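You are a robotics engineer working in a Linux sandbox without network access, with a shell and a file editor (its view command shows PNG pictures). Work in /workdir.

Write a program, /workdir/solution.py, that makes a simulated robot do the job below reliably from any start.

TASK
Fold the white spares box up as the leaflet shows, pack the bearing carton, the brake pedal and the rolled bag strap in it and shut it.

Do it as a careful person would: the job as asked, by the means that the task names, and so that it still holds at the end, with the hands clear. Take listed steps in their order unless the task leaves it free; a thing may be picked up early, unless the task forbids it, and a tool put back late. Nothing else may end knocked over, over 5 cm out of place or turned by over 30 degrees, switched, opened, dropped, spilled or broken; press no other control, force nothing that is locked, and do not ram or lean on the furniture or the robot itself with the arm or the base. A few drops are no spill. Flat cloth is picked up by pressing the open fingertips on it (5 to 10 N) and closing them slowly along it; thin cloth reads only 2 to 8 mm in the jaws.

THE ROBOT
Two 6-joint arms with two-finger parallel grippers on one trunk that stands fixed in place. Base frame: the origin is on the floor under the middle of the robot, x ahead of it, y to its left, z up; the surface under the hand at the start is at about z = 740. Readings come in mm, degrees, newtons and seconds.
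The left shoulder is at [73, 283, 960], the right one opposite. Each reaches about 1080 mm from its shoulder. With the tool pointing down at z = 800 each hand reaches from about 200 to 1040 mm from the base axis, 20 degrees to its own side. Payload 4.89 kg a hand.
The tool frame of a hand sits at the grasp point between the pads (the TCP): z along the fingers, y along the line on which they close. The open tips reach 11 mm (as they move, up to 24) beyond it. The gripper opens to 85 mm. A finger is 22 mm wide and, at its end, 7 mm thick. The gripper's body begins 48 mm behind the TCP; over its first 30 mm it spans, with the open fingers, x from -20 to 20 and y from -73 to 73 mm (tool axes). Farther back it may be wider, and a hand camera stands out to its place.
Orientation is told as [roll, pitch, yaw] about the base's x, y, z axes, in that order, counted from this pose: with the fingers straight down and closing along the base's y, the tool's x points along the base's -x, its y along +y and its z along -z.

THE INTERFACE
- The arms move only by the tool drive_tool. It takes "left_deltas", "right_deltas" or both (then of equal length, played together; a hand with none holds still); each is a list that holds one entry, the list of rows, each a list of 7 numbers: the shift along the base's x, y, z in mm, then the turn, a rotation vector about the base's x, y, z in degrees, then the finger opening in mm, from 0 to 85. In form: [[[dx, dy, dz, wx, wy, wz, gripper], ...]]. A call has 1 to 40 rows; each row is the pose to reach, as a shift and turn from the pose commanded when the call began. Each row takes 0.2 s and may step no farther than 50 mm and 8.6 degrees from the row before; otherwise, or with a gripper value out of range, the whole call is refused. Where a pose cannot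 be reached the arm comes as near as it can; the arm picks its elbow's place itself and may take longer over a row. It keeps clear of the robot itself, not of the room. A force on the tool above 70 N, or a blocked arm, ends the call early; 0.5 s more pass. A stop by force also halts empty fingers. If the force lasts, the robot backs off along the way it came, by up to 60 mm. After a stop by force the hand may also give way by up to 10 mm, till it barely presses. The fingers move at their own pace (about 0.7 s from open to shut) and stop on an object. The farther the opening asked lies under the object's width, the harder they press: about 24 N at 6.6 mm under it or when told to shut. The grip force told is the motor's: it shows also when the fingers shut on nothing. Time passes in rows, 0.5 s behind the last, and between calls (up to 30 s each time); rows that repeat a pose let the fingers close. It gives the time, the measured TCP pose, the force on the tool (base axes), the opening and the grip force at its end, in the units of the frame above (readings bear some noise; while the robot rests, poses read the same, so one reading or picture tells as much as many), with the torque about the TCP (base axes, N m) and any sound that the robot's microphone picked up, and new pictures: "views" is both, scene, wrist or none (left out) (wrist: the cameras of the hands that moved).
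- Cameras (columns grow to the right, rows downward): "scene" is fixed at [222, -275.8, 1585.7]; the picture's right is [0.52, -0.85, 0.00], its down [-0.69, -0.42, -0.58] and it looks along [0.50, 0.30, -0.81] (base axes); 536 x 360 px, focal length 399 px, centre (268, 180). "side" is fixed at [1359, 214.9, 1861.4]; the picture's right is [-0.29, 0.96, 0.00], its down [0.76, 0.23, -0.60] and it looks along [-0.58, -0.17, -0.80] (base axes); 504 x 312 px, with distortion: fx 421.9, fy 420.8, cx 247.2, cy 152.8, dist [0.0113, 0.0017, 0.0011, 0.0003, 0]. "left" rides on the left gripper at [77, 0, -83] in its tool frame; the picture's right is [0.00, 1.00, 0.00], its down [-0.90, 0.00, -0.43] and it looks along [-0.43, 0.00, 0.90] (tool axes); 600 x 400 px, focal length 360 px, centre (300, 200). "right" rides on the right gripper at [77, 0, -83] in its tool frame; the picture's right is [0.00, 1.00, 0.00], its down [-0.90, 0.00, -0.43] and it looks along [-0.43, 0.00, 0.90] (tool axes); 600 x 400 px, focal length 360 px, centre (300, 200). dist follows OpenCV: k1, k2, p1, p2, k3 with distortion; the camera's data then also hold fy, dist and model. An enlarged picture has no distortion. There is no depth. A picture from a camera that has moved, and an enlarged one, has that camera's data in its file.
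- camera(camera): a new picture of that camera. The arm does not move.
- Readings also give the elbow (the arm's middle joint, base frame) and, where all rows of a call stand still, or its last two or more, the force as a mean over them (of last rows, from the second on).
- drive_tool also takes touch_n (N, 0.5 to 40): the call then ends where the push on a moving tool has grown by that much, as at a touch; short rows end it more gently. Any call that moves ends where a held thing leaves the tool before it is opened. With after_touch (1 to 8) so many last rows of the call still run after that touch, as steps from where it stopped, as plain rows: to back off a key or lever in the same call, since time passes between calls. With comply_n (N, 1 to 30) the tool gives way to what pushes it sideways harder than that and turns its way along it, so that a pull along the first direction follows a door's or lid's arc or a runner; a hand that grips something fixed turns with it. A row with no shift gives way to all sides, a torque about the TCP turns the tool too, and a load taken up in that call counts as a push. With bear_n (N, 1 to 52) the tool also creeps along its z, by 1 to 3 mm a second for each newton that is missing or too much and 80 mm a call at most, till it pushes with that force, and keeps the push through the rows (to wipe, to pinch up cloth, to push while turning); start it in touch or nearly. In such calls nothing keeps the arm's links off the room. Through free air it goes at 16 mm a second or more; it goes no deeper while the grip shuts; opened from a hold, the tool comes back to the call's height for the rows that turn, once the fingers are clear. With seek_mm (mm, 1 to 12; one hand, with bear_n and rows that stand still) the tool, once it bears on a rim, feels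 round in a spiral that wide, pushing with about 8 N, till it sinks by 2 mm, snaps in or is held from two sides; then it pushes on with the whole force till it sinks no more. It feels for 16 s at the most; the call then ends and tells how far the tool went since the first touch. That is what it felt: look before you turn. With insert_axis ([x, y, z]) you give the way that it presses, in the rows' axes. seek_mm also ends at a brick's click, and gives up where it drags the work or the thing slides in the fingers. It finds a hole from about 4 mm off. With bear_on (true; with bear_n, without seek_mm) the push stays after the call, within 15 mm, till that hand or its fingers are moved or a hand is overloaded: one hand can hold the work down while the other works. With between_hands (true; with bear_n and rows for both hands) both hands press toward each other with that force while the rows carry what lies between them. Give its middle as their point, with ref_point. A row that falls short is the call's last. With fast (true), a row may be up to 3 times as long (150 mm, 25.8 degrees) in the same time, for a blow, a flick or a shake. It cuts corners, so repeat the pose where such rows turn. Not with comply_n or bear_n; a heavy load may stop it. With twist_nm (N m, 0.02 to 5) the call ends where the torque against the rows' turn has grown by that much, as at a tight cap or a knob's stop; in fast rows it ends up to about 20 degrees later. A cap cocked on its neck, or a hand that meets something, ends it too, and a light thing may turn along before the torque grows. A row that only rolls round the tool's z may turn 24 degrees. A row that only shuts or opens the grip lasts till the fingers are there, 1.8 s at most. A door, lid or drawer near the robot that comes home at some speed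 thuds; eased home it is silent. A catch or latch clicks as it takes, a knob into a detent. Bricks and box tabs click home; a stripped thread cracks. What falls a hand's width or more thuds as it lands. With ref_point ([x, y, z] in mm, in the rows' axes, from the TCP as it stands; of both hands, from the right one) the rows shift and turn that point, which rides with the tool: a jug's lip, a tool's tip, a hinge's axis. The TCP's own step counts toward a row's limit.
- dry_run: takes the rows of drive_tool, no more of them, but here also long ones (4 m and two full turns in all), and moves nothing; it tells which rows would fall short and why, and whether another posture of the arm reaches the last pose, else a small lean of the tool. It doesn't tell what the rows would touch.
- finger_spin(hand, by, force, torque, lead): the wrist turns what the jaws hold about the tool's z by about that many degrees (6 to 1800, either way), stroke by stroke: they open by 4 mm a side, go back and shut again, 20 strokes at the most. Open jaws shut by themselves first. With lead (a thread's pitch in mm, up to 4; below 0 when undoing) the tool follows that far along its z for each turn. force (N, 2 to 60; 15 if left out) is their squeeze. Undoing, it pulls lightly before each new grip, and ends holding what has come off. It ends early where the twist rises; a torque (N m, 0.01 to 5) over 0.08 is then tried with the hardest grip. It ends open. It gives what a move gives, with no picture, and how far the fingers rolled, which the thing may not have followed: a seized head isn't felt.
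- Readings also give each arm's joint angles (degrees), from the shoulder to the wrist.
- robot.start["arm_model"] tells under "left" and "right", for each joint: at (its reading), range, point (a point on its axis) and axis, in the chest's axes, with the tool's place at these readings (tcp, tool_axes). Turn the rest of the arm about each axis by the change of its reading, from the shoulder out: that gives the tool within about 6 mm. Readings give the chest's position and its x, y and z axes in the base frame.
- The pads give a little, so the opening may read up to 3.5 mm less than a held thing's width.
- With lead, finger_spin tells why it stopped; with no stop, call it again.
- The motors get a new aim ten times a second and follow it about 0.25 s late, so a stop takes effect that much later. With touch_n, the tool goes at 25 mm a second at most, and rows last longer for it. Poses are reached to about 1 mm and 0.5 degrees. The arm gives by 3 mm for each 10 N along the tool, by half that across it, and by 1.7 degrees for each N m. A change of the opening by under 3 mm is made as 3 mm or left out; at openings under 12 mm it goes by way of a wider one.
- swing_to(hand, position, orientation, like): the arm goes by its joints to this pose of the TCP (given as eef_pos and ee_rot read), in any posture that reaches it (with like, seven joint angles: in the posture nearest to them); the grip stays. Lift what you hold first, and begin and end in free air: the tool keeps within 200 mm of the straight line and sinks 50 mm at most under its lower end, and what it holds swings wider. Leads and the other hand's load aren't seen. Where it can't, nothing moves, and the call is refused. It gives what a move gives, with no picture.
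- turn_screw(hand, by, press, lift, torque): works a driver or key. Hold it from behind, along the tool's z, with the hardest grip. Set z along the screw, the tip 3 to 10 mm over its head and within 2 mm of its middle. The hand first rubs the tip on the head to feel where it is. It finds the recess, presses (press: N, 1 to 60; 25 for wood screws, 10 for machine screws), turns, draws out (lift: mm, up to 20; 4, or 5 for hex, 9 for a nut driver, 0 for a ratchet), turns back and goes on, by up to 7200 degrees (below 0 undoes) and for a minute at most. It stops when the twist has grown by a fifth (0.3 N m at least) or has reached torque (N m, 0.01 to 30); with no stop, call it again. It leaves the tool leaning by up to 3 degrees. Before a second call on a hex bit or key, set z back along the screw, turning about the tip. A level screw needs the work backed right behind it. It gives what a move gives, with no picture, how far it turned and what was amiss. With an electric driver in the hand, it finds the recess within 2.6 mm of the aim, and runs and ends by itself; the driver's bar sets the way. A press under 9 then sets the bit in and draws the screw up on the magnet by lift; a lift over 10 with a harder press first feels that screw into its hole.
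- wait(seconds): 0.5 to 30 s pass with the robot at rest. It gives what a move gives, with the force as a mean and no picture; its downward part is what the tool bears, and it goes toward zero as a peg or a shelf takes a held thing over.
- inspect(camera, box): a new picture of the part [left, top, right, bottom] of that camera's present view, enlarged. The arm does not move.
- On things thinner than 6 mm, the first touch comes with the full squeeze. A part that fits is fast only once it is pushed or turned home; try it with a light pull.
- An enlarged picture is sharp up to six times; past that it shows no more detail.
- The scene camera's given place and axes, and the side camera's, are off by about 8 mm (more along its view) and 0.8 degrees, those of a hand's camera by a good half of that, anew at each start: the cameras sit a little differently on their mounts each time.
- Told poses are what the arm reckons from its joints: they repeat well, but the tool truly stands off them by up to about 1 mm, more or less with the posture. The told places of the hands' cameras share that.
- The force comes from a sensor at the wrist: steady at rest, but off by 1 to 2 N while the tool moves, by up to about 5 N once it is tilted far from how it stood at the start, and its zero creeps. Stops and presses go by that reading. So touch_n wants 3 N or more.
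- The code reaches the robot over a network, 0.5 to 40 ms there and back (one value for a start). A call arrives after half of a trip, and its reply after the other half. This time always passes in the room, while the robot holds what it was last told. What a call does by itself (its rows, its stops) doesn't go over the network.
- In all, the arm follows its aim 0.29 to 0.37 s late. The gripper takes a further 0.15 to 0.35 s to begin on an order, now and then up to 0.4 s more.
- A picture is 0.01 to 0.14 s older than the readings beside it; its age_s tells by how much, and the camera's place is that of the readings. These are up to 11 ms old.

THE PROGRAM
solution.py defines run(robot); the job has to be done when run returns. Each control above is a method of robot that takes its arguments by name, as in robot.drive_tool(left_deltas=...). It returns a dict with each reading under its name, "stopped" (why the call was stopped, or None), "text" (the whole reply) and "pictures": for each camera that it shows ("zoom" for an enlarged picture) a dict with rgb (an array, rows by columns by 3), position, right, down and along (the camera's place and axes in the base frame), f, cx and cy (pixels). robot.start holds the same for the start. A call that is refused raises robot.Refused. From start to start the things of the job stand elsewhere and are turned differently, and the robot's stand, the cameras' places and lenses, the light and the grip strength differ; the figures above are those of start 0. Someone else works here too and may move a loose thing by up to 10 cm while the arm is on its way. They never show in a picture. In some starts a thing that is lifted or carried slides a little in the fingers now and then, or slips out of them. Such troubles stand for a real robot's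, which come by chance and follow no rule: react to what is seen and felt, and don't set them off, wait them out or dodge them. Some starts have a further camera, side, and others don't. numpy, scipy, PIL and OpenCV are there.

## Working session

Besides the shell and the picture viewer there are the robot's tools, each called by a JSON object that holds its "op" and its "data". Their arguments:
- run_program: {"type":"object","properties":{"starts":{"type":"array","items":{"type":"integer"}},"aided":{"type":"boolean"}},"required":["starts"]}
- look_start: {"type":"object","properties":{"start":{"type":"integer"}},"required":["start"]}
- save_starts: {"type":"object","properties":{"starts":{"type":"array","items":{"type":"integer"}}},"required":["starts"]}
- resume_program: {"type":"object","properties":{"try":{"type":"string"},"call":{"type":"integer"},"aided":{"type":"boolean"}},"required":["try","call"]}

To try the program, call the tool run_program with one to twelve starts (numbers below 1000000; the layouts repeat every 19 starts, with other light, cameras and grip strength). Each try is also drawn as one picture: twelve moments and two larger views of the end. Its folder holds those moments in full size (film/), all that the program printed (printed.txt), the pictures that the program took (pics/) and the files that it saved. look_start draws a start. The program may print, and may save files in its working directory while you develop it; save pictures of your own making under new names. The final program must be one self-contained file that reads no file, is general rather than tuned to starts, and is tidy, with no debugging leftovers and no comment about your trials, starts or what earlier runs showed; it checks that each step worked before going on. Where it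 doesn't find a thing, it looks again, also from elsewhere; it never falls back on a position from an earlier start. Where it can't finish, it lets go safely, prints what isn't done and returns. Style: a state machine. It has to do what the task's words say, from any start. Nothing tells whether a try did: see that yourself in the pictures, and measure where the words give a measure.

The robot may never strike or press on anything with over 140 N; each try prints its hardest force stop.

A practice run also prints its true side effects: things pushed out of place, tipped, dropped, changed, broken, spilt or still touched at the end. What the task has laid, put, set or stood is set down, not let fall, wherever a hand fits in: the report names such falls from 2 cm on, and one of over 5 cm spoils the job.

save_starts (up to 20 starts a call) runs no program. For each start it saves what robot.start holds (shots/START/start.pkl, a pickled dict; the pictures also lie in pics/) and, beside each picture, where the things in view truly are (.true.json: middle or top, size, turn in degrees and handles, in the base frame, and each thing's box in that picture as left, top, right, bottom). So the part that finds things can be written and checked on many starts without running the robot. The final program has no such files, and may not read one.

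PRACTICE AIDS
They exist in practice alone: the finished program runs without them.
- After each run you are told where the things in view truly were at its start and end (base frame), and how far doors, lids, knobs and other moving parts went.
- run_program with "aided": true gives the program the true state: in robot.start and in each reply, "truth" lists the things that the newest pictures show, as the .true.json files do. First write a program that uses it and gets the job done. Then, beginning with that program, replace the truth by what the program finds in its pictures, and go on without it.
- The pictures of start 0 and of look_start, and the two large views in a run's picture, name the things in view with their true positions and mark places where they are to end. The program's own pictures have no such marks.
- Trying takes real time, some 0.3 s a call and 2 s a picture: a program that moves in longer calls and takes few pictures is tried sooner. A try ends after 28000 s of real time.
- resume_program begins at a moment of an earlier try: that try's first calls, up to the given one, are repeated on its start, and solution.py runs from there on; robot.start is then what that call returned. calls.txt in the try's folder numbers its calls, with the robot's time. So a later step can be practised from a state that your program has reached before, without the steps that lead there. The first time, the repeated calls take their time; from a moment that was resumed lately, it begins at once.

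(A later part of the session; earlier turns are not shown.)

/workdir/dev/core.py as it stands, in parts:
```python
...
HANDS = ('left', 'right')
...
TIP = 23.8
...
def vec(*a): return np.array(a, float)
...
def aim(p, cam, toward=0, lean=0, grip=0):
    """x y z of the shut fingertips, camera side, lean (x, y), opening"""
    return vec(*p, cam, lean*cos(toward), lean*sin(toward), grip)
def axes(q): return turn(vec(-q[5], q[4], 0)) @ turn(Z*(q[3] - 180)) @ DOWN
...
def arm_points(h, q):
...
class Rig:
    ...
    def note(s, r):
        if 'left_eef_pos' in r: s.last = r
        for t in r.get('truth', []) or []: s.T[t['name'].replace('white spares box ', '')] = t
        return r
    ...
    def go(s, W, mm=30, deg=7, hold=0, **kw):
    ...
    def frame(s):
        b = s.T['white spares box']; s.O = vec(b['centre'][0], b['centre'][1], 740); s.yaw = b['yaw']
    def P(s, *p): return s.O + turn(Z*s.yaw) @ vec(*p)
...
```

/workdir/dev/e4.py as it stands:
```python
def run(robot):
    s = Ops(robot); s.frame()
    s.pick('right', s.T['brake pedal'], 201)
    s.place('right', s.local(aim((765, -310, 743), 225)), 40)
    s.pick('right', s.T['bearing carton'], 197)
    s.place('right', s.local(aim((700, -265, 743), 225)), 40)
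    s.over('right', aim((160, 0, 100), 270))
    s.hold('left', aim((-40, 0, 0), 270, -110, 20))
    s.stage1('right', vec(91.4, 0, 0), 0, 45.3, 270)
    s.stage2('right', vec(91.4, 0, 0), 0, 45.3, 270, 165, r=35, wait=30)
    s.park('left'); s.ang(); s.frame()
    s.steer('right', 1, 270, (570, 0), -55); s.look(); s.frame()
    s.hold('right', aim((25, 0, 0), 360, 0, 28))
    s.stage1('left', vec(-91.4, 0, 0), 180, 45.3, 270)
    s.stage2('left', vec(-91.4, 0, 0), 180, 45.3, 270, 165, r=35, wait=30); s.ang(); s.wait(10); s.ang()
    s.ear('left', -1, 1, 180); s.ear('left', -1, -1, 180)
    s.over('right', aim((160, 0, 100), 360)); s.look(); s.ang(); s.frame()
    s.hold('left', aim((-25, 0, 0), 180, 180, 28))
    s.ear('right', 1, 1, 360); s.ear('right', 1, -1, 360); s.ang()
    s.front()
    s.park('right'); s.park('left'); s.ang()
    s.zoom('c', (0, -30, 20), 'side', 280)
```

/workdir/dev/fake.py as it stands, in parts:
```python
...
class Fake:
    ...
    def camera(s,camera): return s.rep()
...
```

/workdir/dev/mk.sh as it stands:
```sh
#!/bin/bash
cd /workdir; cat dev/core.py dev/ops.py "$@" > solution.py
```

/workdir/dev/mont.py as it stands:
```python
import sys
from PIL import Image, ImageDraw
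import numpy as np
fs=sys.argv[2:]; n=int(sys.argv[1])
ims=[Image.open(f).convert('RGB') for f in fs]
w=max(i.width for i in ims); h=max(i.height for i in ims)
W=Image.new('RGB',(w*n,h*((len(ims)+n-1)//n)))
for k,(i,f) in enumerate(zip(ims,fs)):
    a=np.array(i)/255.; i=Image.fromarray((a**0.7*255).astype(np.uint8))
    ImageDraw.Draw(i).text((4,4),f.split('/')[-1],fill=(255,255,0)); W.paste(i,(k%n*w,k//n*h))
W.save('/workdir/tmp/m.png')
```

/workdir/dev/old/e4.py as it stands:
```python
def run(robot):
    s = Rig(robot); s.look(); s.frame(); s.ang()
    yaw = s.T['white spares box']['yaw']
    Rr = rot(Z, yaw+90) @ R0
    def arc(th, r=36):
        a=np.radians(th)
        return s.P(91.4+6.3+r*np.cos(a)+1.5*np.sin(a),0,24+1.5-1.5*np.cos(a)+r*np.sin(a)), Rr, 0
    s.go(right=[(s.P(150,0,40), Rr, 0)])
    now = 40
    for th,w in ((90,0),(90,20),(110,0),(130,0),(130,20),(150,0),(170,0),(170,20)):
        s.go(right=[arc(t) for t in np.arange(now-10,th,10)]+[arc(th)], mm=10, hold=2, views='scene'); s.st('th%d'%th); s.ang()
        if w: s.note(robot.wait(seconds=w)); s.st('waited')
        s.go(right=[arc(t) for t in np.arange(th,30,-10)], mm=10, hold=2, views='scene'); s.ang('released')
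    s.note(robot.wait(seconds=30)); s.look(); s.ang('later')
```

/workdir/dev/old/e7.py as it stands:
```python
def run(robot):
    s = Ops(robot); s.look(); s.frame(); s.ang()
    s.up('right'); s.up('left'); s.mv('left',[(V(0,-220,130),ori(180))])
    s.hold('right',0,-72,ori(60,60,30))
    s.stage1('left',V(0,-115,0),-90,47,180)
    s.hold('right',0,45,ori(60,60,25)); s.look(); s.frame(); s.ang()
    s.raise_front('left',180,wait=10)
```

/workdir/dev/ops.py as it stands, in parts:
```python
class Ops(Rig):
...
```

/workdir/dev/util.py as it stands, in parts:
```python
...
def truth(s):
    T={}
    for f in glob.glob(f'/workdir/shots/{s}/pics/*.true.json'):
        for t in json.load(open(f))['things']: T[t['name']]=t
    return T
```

```bash
cd /workdir && cat > dev/last.sh <<'E'
#!/bin/bash
cd /workdir; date; d=$(ls -d runs/* | tail -1); echo $d; sed -E 's/[lr][bf]e=(8[5-9]|9[0-2]) //g; s/[lr]s=(89|90|91) ?//g' $d/printed.txt | cut -c1-150 | head -${1:-200}; tail -1 $d/calls.txt
E
dev/last.sh 22; d=$(ls -d runs/* | tail -1); python dev/mont.py 3 $d/c.png $d/d.png $d/film/0[579]*.png $d/film/11*.png
```

```text
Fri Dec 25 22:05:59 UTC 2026
runs/026_start1
resumed [566.   3. 740.] -56.0
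grip t=512 r:[368.8 -7.7 3.8]F[-0.4 -0.6 0.4]o35.9
set t=516 r:[-0.4 0.6 6.7]F[-0.1 -0.7 0.6]o35.9
grip t=525 r:[295.5 -36.8 4.3]F[ 0.2 -0.8 0.2]o40.0
set t=529 r:[48.1 1.4 7.2]F[-0.2 -0.6 1.3]o40.0
grip t=542 l:[-31.2 423.5 3. ]F[ 0. 0.4 -0.1]o41.6 r:[ -0.7 -131.3 90.7]F[-0.1 -0.4 0.3]o0.0
set t=547 l:[-45.9 2.6 5.8]F[-0.3 -0.1 0.2]o41.6 r:[ -0.7 -131.3 90.7]F[ 0.1 -0.4 0.4]o0.0
     box [0. 0. 1.] -56.0 0 bw=42 fw=89 iw=92 llw=100 lf=51 rlw=98 wt=87
hold [ 1.  -3.4 13. ] [-1.3 -2.  12.5] [-0.3  0.8 -1.5]
bw t=564 l:[ -0.4 76.8 143.4]F[-0.6 1.8 0.4]o0.0 r:[ -0.2 -61.5 50.7]F[-0.9 -3.4 12. ]o0.0
     box [0.6 0.8 2. ] -56.0 0 bw=42 fw=89 iw=92 llw=100 l=5 lf=51 rlw=98 wt=87
140 t=567 l:[-0.1 18. 92.5]F[-1.3 1.3 1.9]o0.0 r:[ -0.2 -61.5 50.6]F[-0.7 -3.2 11.7]o0.0
     box [0.6 0.8 1. ] -56.0 0 bw=90 fw=90 iw=92 llw=100 l=50 lf=51 rlw=98 wt=87
150 t=572 l:[-0.1 14.4 79.7]F[-0.9 0.1 2.9]o0.0 r:[ 0. -131.5 130.6]F[-0.1 -1.5 0.3]o48.3
     box [0. 0. 1.] -56.0 0 bw=90 fw=89 iw=92 llw=100 l=59 lf=51 rlw=98 wt=87
vee t=575 l:[-0.2 14.3 78.8]F[-0.9 0.3 0.9]o0.0 r:[ -0.5 -41.8 97. ]F[ 0.5 -0.9 1.1]o45.1
     box [0. 0. 1.] -56.0 0 bw=90 fw=89 iw=92 llw=100 l=60 lf=57 rlw=98 wt=87
stop t=579 l:[ 0.2 77.7 29.1]F[-0.9 1.8 0.2]o0.0 r:[ -0.6 -42. 96.9]F[ 0.2 -1.8 1. ]o45.6
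     box [ 0.8 -0.6  1. ] -56.0 0 bw=90 fw=89 iw=92 llw=100 l=60 lf=60 rlw=98 wt=87
(26, 70) t=580 l:[ 0.5 77.6 29.2]F[-0.3 1.7 0.2]o0.0 r:[ -0.2 -41.1 90.2]F[-0.9 -3. 1.5]o42.9
     box [ 0.8 -0.6  1. ] -56.0 0 bw=90 fw=89 iw=92 llw=100 l=61 lf=72 rlw=98 wt=87
(25, 90) t=582 l:[ 0.2 78.1 29.2]F[0.7 3.7 0.3]o0.0 r:[ -1. -38.9 84.6]F[-1. -4.2 3.1]o38.1
279 635.6 s inspect
```

View /workdir/tmp/m.png

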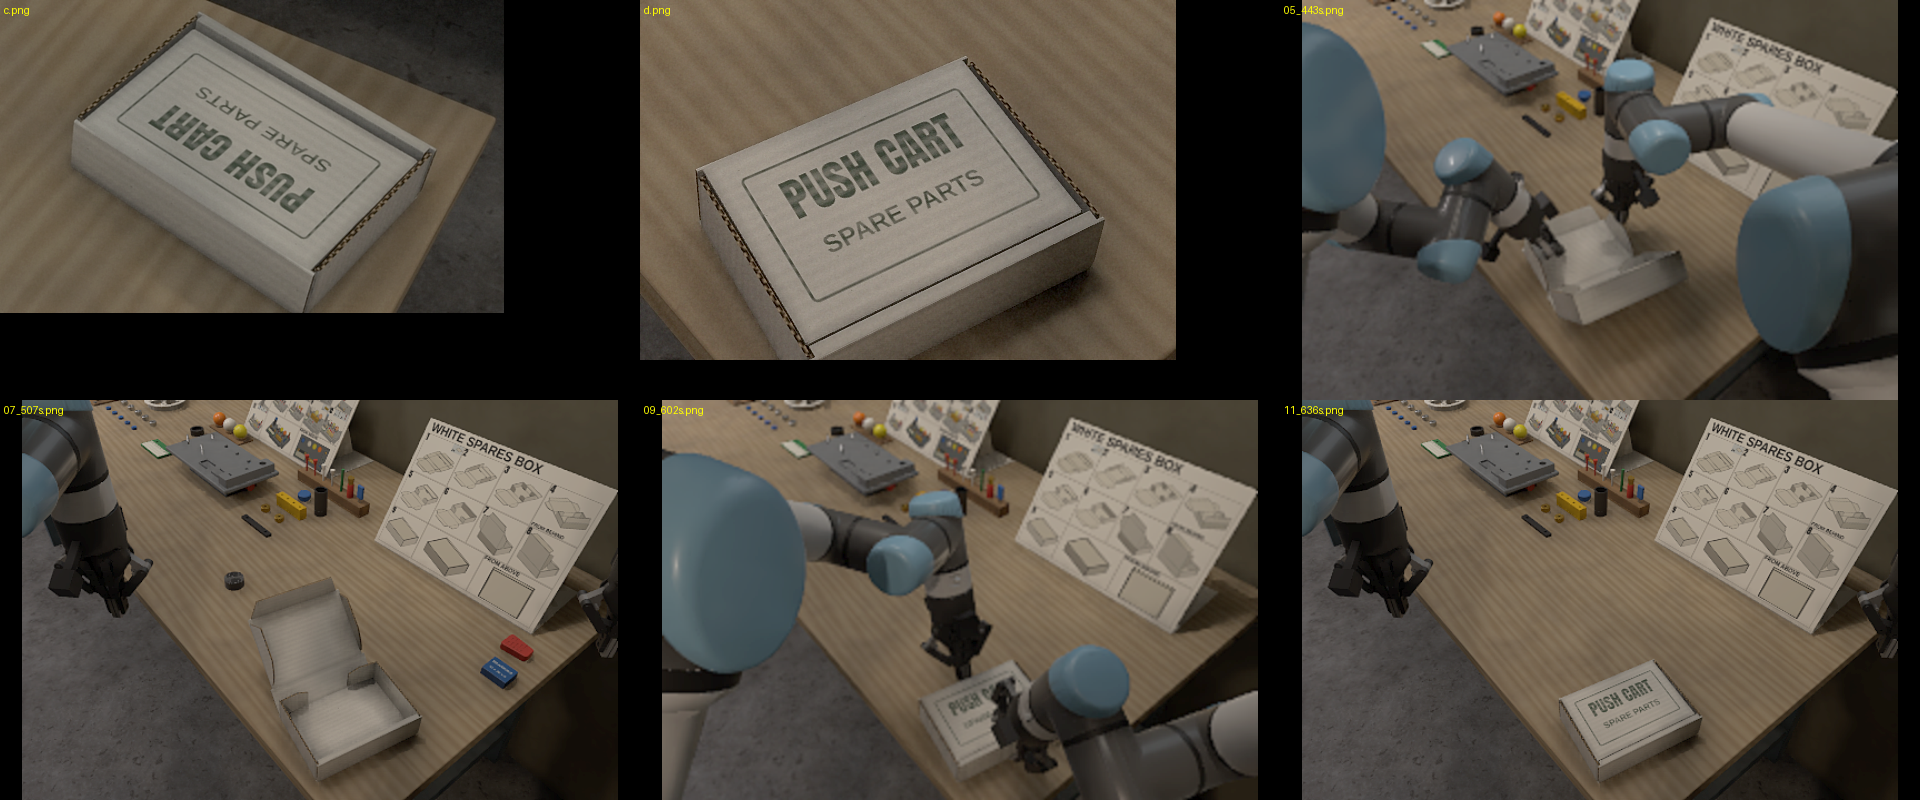

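```bash
cd /workdir
cat > dev/s1.py <<'E'
def viewing(target, height, cam, tilt=25.6):
    q = aim((0, 0, 0), cam, cam + 180, 25.6 - tilt, 85); R = axes(q)
    along = R @ vec(-.43, 0, .9)
    q[:3] = vec(*target[:2], 740) + along*height/along[2] - R @ vec(77, 0, -83 - TIP); return q
def run(robot):
    s = Ops(robot); P = []; T = dict(s.T)
    def snap(h):
        if not s.fake: P.append(dict(s.note(robot.camera(camera=h))['pictures'][h], hand=h))
    home = {'left': viewing((680, 120), 520, 90), 'right': viewing((680, -20), 520, 270)}
    s.go({h: [home[h]] for h in HANDS}, mm=45, deg=8, hold=1); snap('left'); snap('right'); s.frame()
    c = s.P(0, 50, 0)
    for h, o, cams in (('left', 'right', (250, 170, 90)), ('right', 'left', (110, 190, 270))):
        s.go({o: [aim((500, 400 if o == 'left' else -400, 1150), 180, grip=85)]}, mm=45, deg=8)
        for cam, tilt, z in zip(cams, (20, 8, 20), (400, 440, 360)):
            s.go({h: [viewing(c, z, cam, tilt)]}, mm=45, deg=8, hold=1); snap(h)
        for n in (['rolled bag strap'] if h == 'left' else ['brake pedal', 'bearing carton']):
            if n in s.T: s.go({h: [viewing(s.T[n]['centre'], 230, 180, 18)]}, mm=45, deg=8, hold=1); snap(h)
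    if not s.fake: pickle.dump((P, s.T, T), open('survey.pkl', 'wb'))
E
dev/mk.sh dev/s1.py && for i in $(seq 0 18); do echo -n "$i "; python dev/fake.py $i 2>&1 | tail -1; done
```

```text
0 ok 36.800000000000004
1 AssertionError: reach
2 AssertionError: reach
3 ok 35.2
4 AssertionError: reach
5 AssertionError: reach
6 AssertionError: reach
7 AssertionError: reach
8 AssertionError: reach
9 AssertionError: reach
10 AssertionError: reach
11 AssertionError: reach
12 AssertionError: reach
13 AssertionError: reach
14 AssertionError: reach
15 AssertionError: reach
16 ok 36.400000000000006
17 AssertionError: reach
18 AssertionError: reach
```

```bash
cd /workdir && cat > tmp/h.py <<'E'
exec(open('/workdir/dev/core.py').read()); exec(open('/workdir/dev/s1.py').read())
for h,t,z,cam,tilt in [('left',(680,120),520,90,25.6),('right',(680,-20),520,270,25.6)]+[(h,t,z,cam,tilt) for t in ((850,-80),(850,220),(560,0)) for h,cams in (('left',(225,160,90)),('right',(135,200,270))) for cam,tilt,z in zip(cams,(26,15,26),(360,400,340))]+[('left',(1054,200),230,180,26),('left',(1054,200),230,165,35)]:
    q=viewing(t,z,cam,tilt); print(h,t,z,cam,tilt,q[:3],round(arm_points(h,q)[4]))
E
python tmp/h.py; python - <<'E'
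import sys; sys.path.insert(0,'/workdir/dev'); from util import *
for s in range(19):
    T=truth(s); print(s,*[f"{k.split()[-1]}({T[k]['centre'][0]:.0f},{T[k]['centre'][1]:.0f},{T[k]['yaw']:.0f})" for k in ('white spares box','bearing carton','brake pedal','rolled bag strap') if k in T])
E
```

```text
left (680, 120) 520 90 25.6 [ 680.   291.4 1153.2] 124
right (680, -20) 520 270 25.6 [ 680.  -191.4 1153.2] 103
left (850, -80) 360 225 26 [ 781.2 -148.8  993.7] -45
left (850, -80) 400 160 15 [ 802.4  -62.7 1020.9] -76
left (850, -80) 340 90 26 [850.    7.6 973.7] -12
right (850, -80) 360 135 26 [781.2 -11.2 993.7] 39
right (850, -80) 400 200 15 [ 802.4  -97.3 1020.9] -6
right (850, -80) 340 270 26 [ 850.  -167.6  973.7] 47
left (850, 220) 360 225 26 [781.2 151.2 993.7] 95
left (850, 220) 400 160 15 [ 802.4  237.3 1020.9] 35
left (850, 220) 340 90 26 [850.  307.6 973.7] 76
right (850, 220) 360 135 26 [781.2 288.8 993.7] -134
right (850, 220) 400 200 15 [ 802.4  202.7 1020.9] -153
right (850, 220) 340 270 26 [850.  132.4 973.7] -81
left (560, 0) 360 225 26 [491.2 -68.8 993.7] 201
left (560, 0) 400 160 15 [ 512.4   17.3 1020.9] 179
left (560, 0) 340 90 26 [560.   87.6 973.7] 258
right (560, 0) 360 135 26 [491.2  68.8 993.7] 201
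right (560, 0) 400 200 15 [ 512.4  -17.3 1020.9] 179
right (560, 0) 340 270 26 [560.  -87.6 973.7] 258
left (1054, 200) 230 180 26 [1019.9  200.   863.7] -73
left (1054, 200) 230 165 35 [989.  217.4 877.2] 2
0 box(601,30,24) carton(615,-209,-30) pedal(387,-59,-125) strap(832,202,-61)
1 box(728,69,-124) carton(509,-62,-163) pedal(621,-195,21) strap(897,262,11)
2 box(805,-86,10) carton(666,-287,99) pedal(589,-80,30) strap(998,41,-83)
3 box(567,6,-114) carton(497,-271,175) pedal(427,-191,-164) strap(717,233,-168)
4 box(716,69,5) carton(489,-149,-165) pedal(477,72,86) strap(936,68,-122)
5 box(597,135,-41) carton(718,-36,81) pedal(602,-117,123) strap(786,32,-47)
6 box(603,81,-154) carton(686,-223,-109) pedal(501,-125,-5) strap(951,100,118)
7 box(749,-16,-148) carton(550,-53,-99) pedal(575,-135,45) strap(1015,161,-20)
8 box(696,166,-144) carton(592,-138,-23) pedal(479,74,23) strap(900,293,65)
9 box(667,21,-120) carton(401,-40,109) pedal(677,-262,-179) strap(852,116,-82)
10 box(694,29,-157) carton(552,-160,98) pedal(460,-19,26) strap(931,73,-11)
11 box(655,122,-111) carton(536,-26,-139) pedal(690,-127,92) strap(870,278,-140)
12 box(554,215,-146) carton(559,-105,-72) pedal(457,-93,117) strap(855,65,-36)
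13 box(696,3,-168) carton(657,-181,-138) pedal(568,-145,-93) strap(1020,-20,166)
14 box(678,57,-137) carton(587,-126,-16) pedal(458,-20,61) strap(912,106,23)
15 box(671,-18,-174) carton(550,-271,-140) pedal(500,-163,2) strap(925,-73,-31)
16 box(622,74,-146) carton(401,-23,-152) pedal(552,-164,-157) strap(868,133,163)
17 box(570,64,-112) carton(683,-188,136) pedal(497,-84,48) strap(883,-22,-46)
18 box(688,56,-23) carton(713,-238,116) pedal(504,-80,68) strap(1054,123,-110)
```

```bash
cd /workdir && python - <<'E'
s=open('dev/s1.py').read()
s=s.replace("c = s.P(0, 50, 0)","c = (660, 30)").replace("(250, 170, 90)","(235, 165, 90)").replace("(110, 190, 270)","(125, 195, 270)").replace("(20, 8, 20), (400, 440, 360)","(26, 14, 26), (380, 420, 360)")
s=s.replace("""            if n in s.T: s.go({h: [viewing(s.T[n]['centre'], 230, 180, 18)]}, mm=45, deg=8, hold=1); snap(h)""",
"""            if n in s.T:
                Q = [viewing(s.T[n]['centre'], 230, 165 if h == 'left' else 195, t) for t in range(18, 60, 4)]
                s.go({h: [next(q for q in Q if arm_points(h, q)[4] > 25)]}, mm=45, deg=8, hold=1); snap(h)
        s.go({h: [aim((520, 200 if h == 'left' else -200, 1100), 180, grip=85)]}, mm=45, deg=8)""")
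open('dev/s1.py','w').write(s)
E
dev/mk.sh dev/s1.py && for i in $(seq 0 18); do echo -n "$i "; python dev/fake.py $i 2>&1 | tail -1; done
```

```text
0 ok 37.2
1 ok 37.0
2 ok 37.4
3 ok 36.0
4 ok 37.2
5 ok 37.0
6 ok 37.4
7 ok 36.8
8 ok 37.4
9 ok 38.0
10 ok 36.800000000000004
11 ok 37.2
12 ok 36.6
13 ok 36.99999999999999
14 ok 36.800000000000004
15 ok 36.8
16 ok 37.400000000000006
17 ok 37.2
18 ok 37.599999999999994
```

{"op": "run_program", "data": {"starts": [4,11,13,9,0,17,2,15], "aided": true}}

```text
start 4: the program ran to its end; ended at 39 s after 25 calls; force stops 0; side effects: none; picture: runs/027_start4/film.png
truly, at the start (base frame, mm): white spares box middle [716.0, 69.0, 742.0], turned 5.0 degrees; bearing carton middle [489.0, -149.0, 749.0], turned -165.0 degrees; white spares box inside top [716.0, 71.0, 743.0], turned 5.0 degrees; brake pedal middle [477.0, 72.0, 748.0], turned 86.0 degrees; rolled bag strap middle [936.0, 68.0, 749.0], turned -122.0 degrees; white spares box left front ear middle [611.0, -32.0, 742.0], turned to -0.0 degrees (shut 90.0, open 0.0); white spares box inner wall middle [729.0, -71.0, 742.0], turned to 0.0 degrees (shut 90.0, open 0.0); white spares box lid flap middle [694.0, 321.0, 742.0], turned to -0.0 degrees (shut 90.0, open 0.0); white spares box wall top middle [726.0, -45.0, 742.0], turned to 0.0 degrees (shut 90.0, open 0.0); white spares box left side middle [603.0, 59.0, 742.0], turned to -0.0 degrees (shut 90.0, open 0.0); white spares box front wall middle [724.0, -19.0, 742.0], turned to -0.1 degrees (shut 90.0, open 0.0); white spares box left lid wing middle [597.0, 236.0, 742.0], turned to 0.0 degrees (shut 90.0, open 0.0); white spares box lid middle [701.0, 242.0, 742.0],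 turned to 0.1 degrees (shut 90.0, open 0.0); white spares box left back ear middle [595.0, 148.0, 742.0], turned to 0.0 degrees (shut 90.0, open 0.0); white spares box right lid wing middle [804.0, 254.0, 742.0], turned to 0.0 degrees (shut 90.0, open 0.0); white spares box back wall middle [708.0, 158.0, 742.0], turned to -0.0 degrees (shut 90.0, open 0.0)
truly, at the end (base frame, mm): white spares box middle [716.0, 69.0, 742.0], turned 5.0 degrees; bearing carton middle [489.0, -149.0, 749.0], turned -165.0 degrees; white spares box inside top [716.0, 71.0, 743.0], turned 5.0 degrees; brake pedal middle [477.0, 72.0, 748.0], turned 86.0 degrees; rolled bag strap middle [936.0, 68.0, 749.0], turned -122.0 degrees; white spares box left front ear middle [611.0, -32.0, 742.0], turned to -0.0 degrees (shut 90.0, open 0.0)
truly, parts that move: white spares box left front ear turns from 90 (shut) to 0 (open) degrees: -0 at the start, -0 to -0 on the way, -0 at the end; white spares box inner wall turns from 90 (shut) to 0 (open) degrees: 0 at the start, 0 to 0 on the way, 0 at the end; white spares box lid flap turns from 90 (shut) to 0 (open) degrees: -0 at the start, -0 to -0 on the way, -0 at the end; white spares box wall top turns from 90 (shut) to 0 (open) degrees: 0 at the start, 0 to 0 on the way, 0 at the end; white spares box left side turns from 90 (shut) to 0 (open) degrees: -0 at the start, -0 to -0 on the way, -0 at the end; white spares box front wall turns from 90 (shut) to 0 (open) degrees: -0.1 at the start, -0.1 to -0.1 on the way, -0.1 at the end; white spares box left lid wing turns from 90 (shut) to 0 (open) degrees: 0 at the start, 0 to 0 on the way, 0 at the end; white spares box lid turns from 90 (shut) to 0 (open) degrees: 0.1 at the start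, 0.1 to 0.1 on the way, 0.1 at the end

start 11: the program ran to its end; ended at 40 s after 25 calls; force stops 0; side effects: none; picture: runs/027_start11/film.png
truly, at the start (base frame, mm): white spares box middle [655.0, 122.0, 741.0], turned -111.0 degrees; bearing carton middle [536.0, -26.0, 749.0], turned -139.0 degrees; white spares box inside top [656.0, 122.0, 743.0], turned -111.0 degrees; brake pedal middle [690.0, -127.0, 748.0], turned 92.0 degrees; rolled bag strap middle [870.0, 278.0, 749.0], turned -140.0 degrees; white spares box left front ear middle [610.0, 262.0, 741.0], turned to -0.0 degrees (shut 90.0, open 0.0); white spares box inner wall middle [523.0, 172.0, 741.0], turned to 0.0 degrees (shut 90.0, open 0.0); white spares box right side middle [614.0, 16.0, 741.0], turned to 0.0 degrees (shut 90.0, open 0.0); white spares box wall top middle [547.0, 163.0, 741.0], turned to -0.0 degrees (shut 90.0, open 0.0); white spares box right front ear middle [528.0, 49.0, 741.0], turned to -0.0 degrees (shut 90.0, open 0.0); white spares box front wall middle [571.0, 154.0, 741.0], turned to -0.0 degrees (shut 90.0, open 0.0); white spares box left side middle [695.0, 229.0, 741.0], turned to 0.0 degrees (shut 90.0, open 0.0); white spares box right back ear middle [697.0, -16.0, 741.0], turned to 0.0 degrees (shut 90.0, open 0.0); white spares box right lid wing middle [782.0, -37.0, 741.0], turned to 0.0 degrees (shut 90.0, open 0.0)
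truly, at the end (base frame, mm): white spares box middle [655.0, 122.0, 741.0], turned -111.0 degrees; bearing carton middle [536.0, -26.0, 749.0], turned -139.0 degrees; white spares box inside top [656.0, 122.0, 743.0], turned -111.0 degrees; brake pedal middle [690.0, -127.0, 748.0], turned 92.0 degrees; rolled bag strap middle [870.0, 278.0, 749.0], turned -140.0 degrees; white spares box right side middle [614.0, 16.0, 741.0], turned to 0.0 degrees (shut 90.0, open 0.0)
truly, parts that move: white spares box left front ear turns from 90 (shut) to 0 (open) degrees: -0 at the start, -0 to -0 on the way, -0 at the end; white spares box inner wall turns from 90 (shut) to 0 (open) degrees: 0 at the start, 0 to 0 on the way, 0 at the end; white spares box right side turns from 90 (shut) to 0 (open) degrees: 0 at the start, 0 to 0 on the way, 0 at the end; white spares box wall top turns from 90 (shut) to 0 (open) degrees: -0 at the start, -0 to -0 on the way, -0 at the end; white spares box right front ear turns from 90 (shut) to 0 (open) degrees: -0 at the start, -0 to -0 on the way, -0 at the end; white spares box front wall turns from 90 (shut) to 0 (open) degrees: -0 at the start, -0 to -0 on the way, -0 at the end; white spares box left side turns from 90 (shut) to 0 (open) degrees: 0 at the start, 0 to 0 on the way, 0 at the end; white spares box right back ear turns from 90 (shut) to 0 (open) degrees: 0 at the start, 0 to 0 on the way, 0 at the end

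start 13: the program ran to its end; ended at 40 s after 25 calls; force stops 0; side effects: none; picture: runs/027_start13/film.png
truly, at the start (base frame, mm): white spares box middle [696.0, 3.0, 741.0], turned -168.0 degrees; bearing carton middle [657.0, -181.0, 752.0], turned -138.0 degrees; white spares box inside top [697.0, 2.0, 743.0], turned -168.0 degrees; brake pedal middle [568.0, -145.0, 748.0], turned -93.0 degrees; rolled bag strap middle [1020.0, -20.0, 749.0], turned 166.0 degrees; white spares box lid flap middle [749.0, -244.0, 741.0], turned to 0.0 degrees (shut 90.0, open 0.0); white spares box right lid wing middle [631.0, -190.0, 741.0], turned to 0.0 degrees (shut 90.0, open 0.0); white spares box lid middle [732.0, -166.0, 741.0], turned to 0.0 degrees (shut 90.0, open 0.0); white spares box right back ear middle [603.0, -107.0, 741.0], turned to 0.0 degrees (shut 90.0, open 0.0); white spares box left lid wing middle [834.0, -147.0, 741.0], turned to 0.0 degrees (shut 90.0, open 0.0); white spares box inner wall middle [667.0, 141.0, 741.0], turned to -0.0 degrees (shut 90.0, open 0.0); white spares box back wall middle [715.0, -84.0, 741.0], turned to -0.0 degrees (shut 90.0, open 0.0); white spares box wall top middle [672.0, 116.0, 741.0], turned to -0.0 degrees (shut 90.0, open 0.0); white spares box front wall middle [678.0, 91.0, 741.0], turned to -0.0 degrees (shut 90.0, open 0.0); white spares box left front ear middle [789.0, 117.0, 742.0], turned to -0.0 degrees (shut 90.0, open 0.0); white spares box right front ear middle [566.0, 70.0, 741.0], turned to 0.0 degrees (shut 90.0, open 0.0)
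truly, at the end (base frame, mm): white spares box middle [696.0, 3.0, 741.0], turned -168.0 degrees; bearing carton middle [657.0, -181.0, 752.0], turned -138.0 degrees; white spares box inside top [697.0, 2.0, 743.0], turned -168.0 degrees; brake pedal middle [568.0, -145.0, 748.0], turned -93.0 degrees; rolled bag strap middle [1020.0, -20.0, 749.0], turned 166.0 degrees; white spares box right lid wing middle [631.0, -190.0, 741.0], turned to 0.0 degrees (shut 90.0, open 0.0); white spares box right back ear middle [603.0, -107.0, 741.0], turned to 0.0 degrees (shut 90.0, open 0.0); white spares box right side middle [585.0, -20.0, 741.0], turned to 0.0 degrees (shut 90.0, open 0.0); white spares box lid middle [732.0, -166.0, 741.0], turned to 0.0 degrees (shut 90.0, open 0.0); white spares box back wall middle [715.0, -84.0, 741.0], turned to -0.0 degrees (shut 90.0, open 0.0); white spares box lid flap middle [749.0, -244.0, 741.0], turned to 0.0 degrees (shut 90.0, open 0.0)
truly, parts that move: white spares box lid flap turns from 90 (shut) to 0 (open) degrees: 0 at the start, 0 to 0 on the way, 0 at the end; white spares box right lid wing turns from 90 (shut) to 0 (open) degrees: 0 at the start, 0 to 0 on the way, 0 at the end; white spares box lid turns from 90 (shut) to 0 (open) degrees: 0 at the start, 0 to 0 on the way, 0 at the end; white spares box right back ear turns from 90 (shut) to 0 (open) degrees: 0 at the start, 0 to 0 on the way, 0 at the end; white spares box left lid wing turns from 90 (shut) to 0 (open) degrees: 0 at the start, 0 to 0 on the way, 0 at the end; white spares box inner wall turns from 90 (shut) to 0 (open) degrees: -0 at the start, -0 to -0 on the way, -0 at the end; white spares box back wall turns from 90 (shut) to 0 (open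) degrees: -0 at the start, -0 to -0 on the way, -0 at the end; white spares box wall top turns from 90 (shut) to 0 (open) degrees: -0 at the start, -0 to -0 on the way, -0 at the end

start 9: the program ran to its end; ended at 41 s after 25 calls; force stops 0; side effects: none; picture: runs/027_start9/film.png
truly, at the start (base frame, mm): white spares box middle [667.0, 21.0, 741.0], turned -120.0 degrees; bearing carton middle [401.0, -40.0, 749.0], turned 109.0 degrees; white spares box inside top [669.0, 20.0, 743.0], turned -120.0 degrees; brake pedal middle [677.0, -262.0, 748.0], turned -179.0 degrees; rolled bag strap middle [852.0, 116.0, 749.0], turned -82.0 degrees; white spares box left front ear middle [645.0, 166.0, 741.0], turned to -0.0 degrees (shut 90.0, open 0.0); white spares box right back ear middle [687.0, -122.0, 741.0], turned to 0.0 degrees (shut 90.0, open 0.0); white spares box left side middle [724.0, 120.0, 741.0], turned to 0.0 degrees (shut 90.0, open 0.0); white spares box right lid wing middle [768.0, -157.0, 742.0], turned to 0.0 degrees (shut 90.0, open 0.0); white spares box wall top middle [568.0, 79.0, 741.0], turned to -0.0 degrees (shut 90.0, open 0.0); white spares box right side middle [610.0, -78.0, 741.0], turned to 0.0 degrees (shut 90.0, open 0.0); white spares box front wall middle [590.0, 66.0, 741.0], turned to -0.0 degrees (shut 90.0, open 0.0); white spares box inner wall middle [546.0, 92.0, 741.0], turned to -0.0 degrees (shut 90.0, open 0.0); box leaflet middle [931.0, -244.0, 873.0], turned -137.0 degrees; white spares box left back ear middle [801.0, 76.0, 741.0], turned to 0.0 degrees (shut 90.0, open 0.0); white spares box back wall middle [745.0, -23.0, 741.0], turned to 0.0 degrees (shut 90.0,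 open 0.0)
truly, at the end (base frame, mm): white spares box middle [667.0, 21.0, 741.0], turned -120.0 degrees; bearing carton middle [401.0, -40.0, 749.0], turned 109.0 degrees; white spares box inside top [669.0, 20.0, 743.0], turned -120.0 degrees; brake pedal middle [677.0, -262.0, 748.0], turned -179.0 degrees; rolled bag strap middle [852.0, 116.0, 749.0], turned -82.0 degrees; white spares box right side middle [610.0, -78.0, 741.0], turned to 0.0 degrees (shut 90.0, open 0.0); white spares box right front ear middle [531.0, -32.0, 741.0], turned to -0.0 degrees (shut 90.0, open 0.0); white spares box right back ear middle [687.0, -122.0, 741.0], turned to 0.0 degrees (shut 90.0, open 0.0)
truly, parts that move: white spares box left front ear turns from 90 (shut) to 0 (open) degrees: -0 at the start, -0 to -0 on the way, -0 at the end; white spares box right back ear turns from 90 (shut) to 0 (open) degrees: 0 at the start, 0 to 0 on the way, 0 at the end; white spares box left side turns from 90 (shut) to 0 (open) degrees: 0 at the start, 0 to 0 on the way, 0 at the end; white spares box right lid wing turns from 90 (shut) to 0 (open) degrees: 0 at the start, 0 to 0 on the way, 0 at the end; white spares box wall top turns from 90 (shut) to 0 (open) degrees: -0 at the start, -0 to -0 on the way, -0 at the end; white spares box right side turns from 90 (shut) to 0 (open) degrees: 0 at the start, 0 to 0 on the way, 0 at the end; white spares box front wall turns from 90 (shut) to 0 (open) degrees: -0 at the start, -0 to -0 on the way, -0 at the end; white spares box inner wall turns from 90 (shut) to 0 (open) degrees: -0 at the start, -0 to -0 on the way, -0 at the end

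start 0: the program ran to its end; ended at 39 s after 25 calls; force stops 0; side effects: none; picture: runs/027_start0/film.png
truly, at the start (base frame, mm): white spares box middle [601.0, 30.0, 742.0], turned 24.0 degrees; bearing carton middle [615.0, -209.0, 749.0], turned -30.0 degrees; white spares box inside top [600.0, 31.0, 743.0], turned 24.0 degrees; brake pedal middle [387.0, -59.0, 748.0], turned -125.0 degrees; rolled bag strap middle [832.0, 202.0, 749.0], turned -61.0 degrees; white spares box right lid wing middle [622.0, 233.0, 742.0], turned to 0.0 degrees (shut 90.0, open 0.0); white spares box right back ear middle [667.0, 157.0, 742.0], turned to 0.0 degrees (shut 90.0, open 0.0); white spares box lid flap middle [496.0, 260.0, 742.0], turned to -0.0 degrees (shut 90.0, open 0.0); white spares box lid middle [529.0, 187.0, 742.0], turned to 0.1 degrees (shut 90.0, open 0.0); box leaflet middle [899.0, -247.0, 873.0], turned -117.0 degrees; white spares box back wall middle [564.0, 111.0, 742.0], turned to -0.1 degrees (shut 90.0, open 0.0); white spares box right side middle [704.0, 77.0, 742.0], turned to -0.0 degrees (shut 90.0, open 0.0); white spares box inner wall middle [659.0, -98.0, 742.0], turned to 0.0 degrees (shut 90.0, open 0.0); white spares box left lid wing middle [433.0, 147.0, 742.0], turned to 0.0 degrees (shut 90.0, open 0.0); clamp bar middle [979.0, 258.0, 744.0], turned -135.0 degrees; white spares box wall top middle [648.0, -75.0, 742.0], turned to 0.0 degrees (shut 90.0, open 0.0)
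truly, at the end (base frame, mm): white spares box middle [601.0, 30.0, 742.0], turned 24.0 degrees; bearing carton middle [615.0, -209.0, 749.0], turned -30.0 degrees; white spares box inside top [600.0, 31.0, 743.0], turned 24.0 degrees; brake pedal middle [387.0, -59.0, 748.0], turned -125.0 degrees; rolled bag strap middle [832.0, 202.0, 749.0], turned -61.0 degrees; white spares box left front ear middle [535.0, -101.0, 742.0], turned to -0.0 degrees (shut 90.0, open 0.0); white spares box inner wall middle [659.0, -98.0, 742.0], turned to 0.0 degrees (shut 90.0, open 0.0); white spares box wall top middle [648.0, -75.0, 742.0], turned to 0.0 degrees (shut 90.0, open 0.0); white spares box left side middle [497.0, -18.0, 742.0], turned to -0.0 degrees (shut 90.0, open 0.0); white spares box front wall middle [638.0, -52.0, 742.0], turned to -0.1 degrees (shut 90.0, open 0.0)
truly, parts that move: white spares box right lid wing turns from 90 (shut) to 0 (open) degrees: 0 at the start, 0 to 0 on the way, 0 at the end; white spares box right back ear turns from 90 (shut) to 0 (open) degrees: 0 at the start, 0 to 0 on the way, 0 at the end; white spares box lid flap turns from 90 (shut) to 0 (open) degrees: -0 at the start, -0 to -0 on the way, -0 at the end; white spares box lid turns from 90 (shut) to 0 (open) degrees: 0.1 at the start, 0.1 to 0.1 on the way, 0.1 at the end; white spares box back wall turns from 90 (shut) to 0 (open) degrees: -0.1 at the start, -0.1 to -0.1 on the way, -0.1 at the end; white spares box right side turns from 90 (shut) to 0 (open) degrees: -0 at the start, -0 to -0 on the way, -0 at the end; white spares box inner wall turns from 90 (shut) to 0 (open) degrees: 0 at the start, 0 to 0 on the way, 0 at the end; white spares box left lid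 wing turns from 90 (shut) to 0 (open) degrees: 0 at the start, 0 to 0 on the way, 0 at the end

start 17: the program ran to its end; ended at 39 s after 25 calls; force stops 0; side effects: none; picture: runs/027_start17/film.png
truly, at the start (base frame, mm): white spares box middle [570.0, 64.0, 741.0], turned -112.0 degrees; bearing carton middle [683.0, -188.0, 749.0], turned 136.0 degrees; white spares box inside top [571.0, 64.0, 743.0], turned -112.0 degrees; brake pedal middle [497.0, -84.0, 749.0], turned 48.0 degrees; rolled bag strap middle [883.0, -22.0, 749.0], turned -46.0 degrees; white spares box left front ear middle [527.0, 204.0, 741.0], turned to -0.0 degrees (shut 90.0, open 0.0); white spares box left side middle [612.0, 170.0, 741.0], turned to 0.0 degrees (shut 90.0, open 0.0); white spares box front wall middle [487.0, 98.0, 741.0], turned to -0.0 degrees (shut 90.0, open 0.0); white spares box wall top middle [463.0, 107.0, 741.0], turned to 0.0 degrees (shut 90.0, open 0.0); white spares box inner wall middle [439.0, 117.0, 741.0], turned to 0.0 degrees (shut 90.0, open 0.0); white spares box right lid wing middle [694.0, -97.0, 741.0], turned to 0.0 degrees (shut 90.0, open 0.0); white spares box left back ear middle [694.0, 137.0, 741.0], turned to 0.0 degrees (shut 90.0, open 0.0); white spares box right back ear middle [610.0, -74.0, 741.0], turned to 0.0 degrees (shut 90.0, open 0.0); white spares box back wall middle [653.0, 31.0, 741.0], turned to -0.0 degrees (shut 90.0, open 0.0); white spares box right front ear middle [442.0, -7.0, 741.0], turned to 0.0 degrees (shut 90.0, open 0.0); white spares box right side middle [527.0, -42.0, 741.0], turned to -0.0 degrees (shut 90.0, open 0.0)
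truly, at the end (base frame, mm): white spares box middle [570.0, 64.0, 741.0], turned -112.0 degrees; bearing carton middle [683.0, -188.0, 749.0], turned 136.0 degrees; white spares box inside top [571.0, 64.0, 743.0], turned -112.0 degrees; brake pedal middle [497.0, -84.0, 749.0], turned 48.0 degrees; rolled bag strap middle [883.0, -22.0, 749.0], turned -46.0 degrees; white spares box right back ear middle [610.0, -74.0, 741.0], turned to 0.0 degrees (shut 90.0, open 0.0); white spares box right side middle [527.0, -42.0, 741.0], turned to -0.0 degrees (shut 90.0, open 0.0); white spares box right lid wing middle [694.0, -97.0, 741.0], turned to 0.0 degrees (shut 90.0, open 0.0); white spares box right front ear middle [442.0, -7.0, 741.0], turned to 0.0 degrees (shut 90.0, open 0.0)
truly, parts that move: white spares box left front ear turns from 90 (shut) to 0 (open) degrees: -0 at the start, -0 to -0 on the way, -0 at the end; white spares box left side turns from 90 (shut) to 0 (open) degrees: 0 at the start, 0 to 0 on the way, 0 at the end; white spares box front wall turns from 90 (shut) to 0 (open) degrees: -0 at the start, -0 to -0 on the way, -0 at the end; white spares box wall top turns from 90 (shut) to 0 (open) degrees: 0 at the start, 0 to 0 on the way, 0 at the end; white spares box inner wall turns from 90 (shut) to 0 (open) degrees: 0 at the start, 0 to 0 on the way, 0 at the end; white spares box right lid wing turns from 90 (shut) to 0 (open) degrees: 0 at the start, 0 to 0 on the way, 0 at the end; white spares box left back ear turns from 90 (shut) to 0 (open) degrees: 0 at the start, 0 to 0 on the way, 0 at the end; white spares box right back ear turns from 90 (shut) to 0 (open) degrees: 0 at the start, 0 to 0 on the way, 0 at the end

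start 2: the program ran to its end; ended at 40 s after 25 calls; force stops 0; side effects: none; picture: runs/027_start2/film.png
truly, at the start (base frame, mm): white spares box middle [805.0, -86.0, 742.0], turned 10.0 degrees; bearing carton middle [666.0, -287.0, 749.0], turned 99.0 degrees; white spares box inside top [804.0, -84.0, 743.0], turned 10.0 degrees; brake pedal middle [589.0, -80.0, 748.0], turned 30.0 degrees; rolled bag strap middle [998.0, 41.0, 749.0], turned -83.0 degrees; white spares box left lid wing middle [672.0, 70.0, 742.0], turned to 0.0 degrees (shut 90.0, open 0.0); white spares box left back ear middle [677.0, -18.0, 742.0], turned to 0.0 degrees (shut 90.0, open 0.0); white spares box lid flap middle [761.0, 163.0, 742.0], turned to -0.0 degrees (shut 90.0, open 0.0); white spares box lid middle [775.0, 85.0, 742.0], turned to 0.1 degrees (shut 90.0, open 0.0); white spares box left front ear middle [708.0, -196.0, 742.0], turned to -0.0 degrees (shut 90.0, open 0.0); white spares box back wall middle [789.0, 2.0, 742.0], turned to -0.0 degrees (shut 90.0, open 0.0); white spares box left side middle [692.0, -106.0, 742.0], turned to -0.0 degrees (shut 90.0, open 0.0); white spares box inner wall middle [829.0, -224.0, 742.0], turned to 0.0 degrees (shut 90.0, open 0.0); white spares box right lid wing middle [876.0, 105.0, 742.0], turned to 0.0 degrees (shut 90.0, open 0.0); white spares box wall top middle [825.0, -199.0, 742.0], turned to 0.0 degrees (shut 90.0, open 0.0); white spares box front wall middle [820.0, -174.0, 742.0], turned to -0.1 degrees (shut 90.0, open 0.0)
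truly, at the end (base frame, mm): white spares box middle [805.0, -86.0, 742.0], turned 10.0 degrees; bearing carton middle [666.0, -287.0, 749.0], turned 99.0 degrees; white spares box inside top [804.0, -84.0, 743.0], turned 10.0 degrees; brake pedal middle [589.0, -80.0, 748.0], turned 30.0 degrees; rolled bag strap middle [998.0, 41.0, 749.0], turned -83.0 degrees; white spares box left front ear middle [708.0, -196.0, 742.0], turned to -0.0 degrees (shut 90.0, open 0.0); white spares box left side middle [692.0, -106.0, 742.0], turned to -0.0 degrees (shut 90.0, open 0.0)
truly, parts that move: white spares box left lid wing turns from 90 (shut) to 0 (open) degrees: 0 at the start, 0 to 0 on the way, 0 at the end; white spares box left back ear turns from 90 (shut) to 0 (open) degrees: 0 at the start, 0 to 0 on the way, 0 at the end; white spares box lid flap turns from 90 (shut) to 0 (open) degrees: -0 at the start, -0 to -0 on the way, -0 at the end; white spares box lid turns from 90 (shut) to 0 (open) degrees: 0.1 at the start, 0.1 to 0.1 on the way, 0.1 at the end; white spares box left front ear turns from 90 (shut) to 0 (open) degrees: -0 at the start, -0 to -0 on the way, -0 at the end; white spares box back wall turns from 90 (shut) to 0 (open) degrees: -0 at the start, -0 to -0 on the way, -0 at the end; white spares box left side turns from 90 (shut) to 0 (open) degrees: -0 at the start, -0 to -0 on the way, -0 at the end; white spares box inner wall turns from 90 (shut) to 0 (open) degrees: 0 at the start, 0 to 0 on the way, 0 at the end

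start 15: the program ran to its end; ended at 38 s after 25 calls; force stops 0; side effects: none; picture: runs/027_start15/film.png
truly, at the start (base frame, mm): white spares box middle [671.0, -18.0, 741.0], turned -174.0 degrees; bearing carton middle [550.0, -271.0, 749.0], turned -140.0 degrees; white spares box inside top [671.0, -20.0, 743.0], turned -174.0 degrees; brake pedal middle [500.0, -163.0, 748.0], turned 2.0 degrees; rolled bag strap middle [925.0, -73.0, 749.0], turned -31.0 degrees; white spares box right front ear middle [548.0, 62.0, 741.0], turned to -0.0 degrees (shut 90.0, open 0.0); white spares box inner wall middle [657.0, 122.0, 741.0], turned to 0.0 degrees (shut 90.0, open 0.0); white spares box wall top middle [660.0, 96.0, 741.0], turned to -0.0 degrees (shut 90.0, open 0.0); white spares box lid flap middle [696.0, -270.0, 741.0], turned to 0.0 degrees (shut 90.0, open 0.0); white spares box front wall middle [662.0, 70.0, 741.0], turned to -0.0 degrees (shut 90.0, open 0.0); white spares box right side middle [557.0, -30.0, 741.0], turned to 0.0 degrees (shut 90.0, open 0.0); white spares box right lid wing middle [585.0, -204.0, 741.0], turned to 0.0 degrees (shut 90.0, open 0.0); white spares box lid middle [688.0, -191.0, 741.0], turned to -0.0 degrees (shut 90.0, open 0.0); white spares box left front ear middle [775.0, 84.0, 741.0], turned to -0.0 degrees (shut 90.0, open 0.0); white spares box right back ear middle [566.0, -118.0, 741.0], turned to 0.0 degrees (shut 90.0, open 0.0); white spares box left lid wing middle [791.0, -183.0, 741.0], turned to 0.0 degrees (shut 90.0, open 0.0)
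truly, at the end (base frame, mm): white spares box middle [671.0, -18.0, 741.0], turned -174.0 degrees; bearing carton middle [550.0, -271.0, 749.0], turned -140.0 degrees; white spares box inside top [671.0, -20.0, 743.0], turned -174.0 degrees; brake pedal middle [500.0, -163.0, 748.0], turned 2.0 degrees; rolled bag strap middle [925.0, -73.0, 749.0], turned -31.0 degrees; white spares box right lid wing middle [585.0, -204.0, 741.0], turned to 0.0 degrees (shut 90.0, open 0.0); white spares box right back ear middle [566.0, -118.0, 741.0], turned to 0.0 degrees (shut 90.0, open 0.0); white spares box lid middle [688.0, -191.0, 741.0], turned to -0.0 degrees (shut 90.0, open 0.0); white spares box right side middle [557.0, -30.0, 741.0], turned to 0.0 degrees (shut 90.0, open 0.0); white spares box back wall middle [680.0, -107.0, 741.0], turned to -0.0 degrees (shut 90.0, open 0.0); white spares box lid flap middle [696.0, -270.0, 741.0], turned to 0.0 degrees (shut 90.0, open 0.0)
truly, parts that move: white spares box right front ear turns from 90 (shut) to 0 (open) degrees: -0 at the start, -0 to -0 on the way, -0 at the end; white spares box inner wall turns from 90 (shut) to 0 (open) degrees: 0 at the start, 0 to 0 on the way, 0 at the end; white spares box wall top turns from 90 (shut) to 0 (open) degrees: -0 at the start, -0 to -0 on the way, -0 at the end; white spares box lid flap turns from 90 (shut) to 0 (open) degrees: 0 at the start, 0 to 0 on the way, 0 at the end; white spares box front wall turns from 90 (shut) to 0 (open) degrees: -0 at the start, -0 to -0 on the way, -0 at the end; white spares box right side turns from 90 (shut) to 0 (open) degrees: 0 at the start, 0 to 0 on the way, 0 at the end; white spares box right lid wing turns from 90 (shut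) to 0 (open) degrees: 0 at the start, 0 to 0 on the way, 0 at the end; white spares box lid turns from 90 (shut) to 0 (open) degrees: -0 at the start, -0 to -0 on the way, -0 at the end
```

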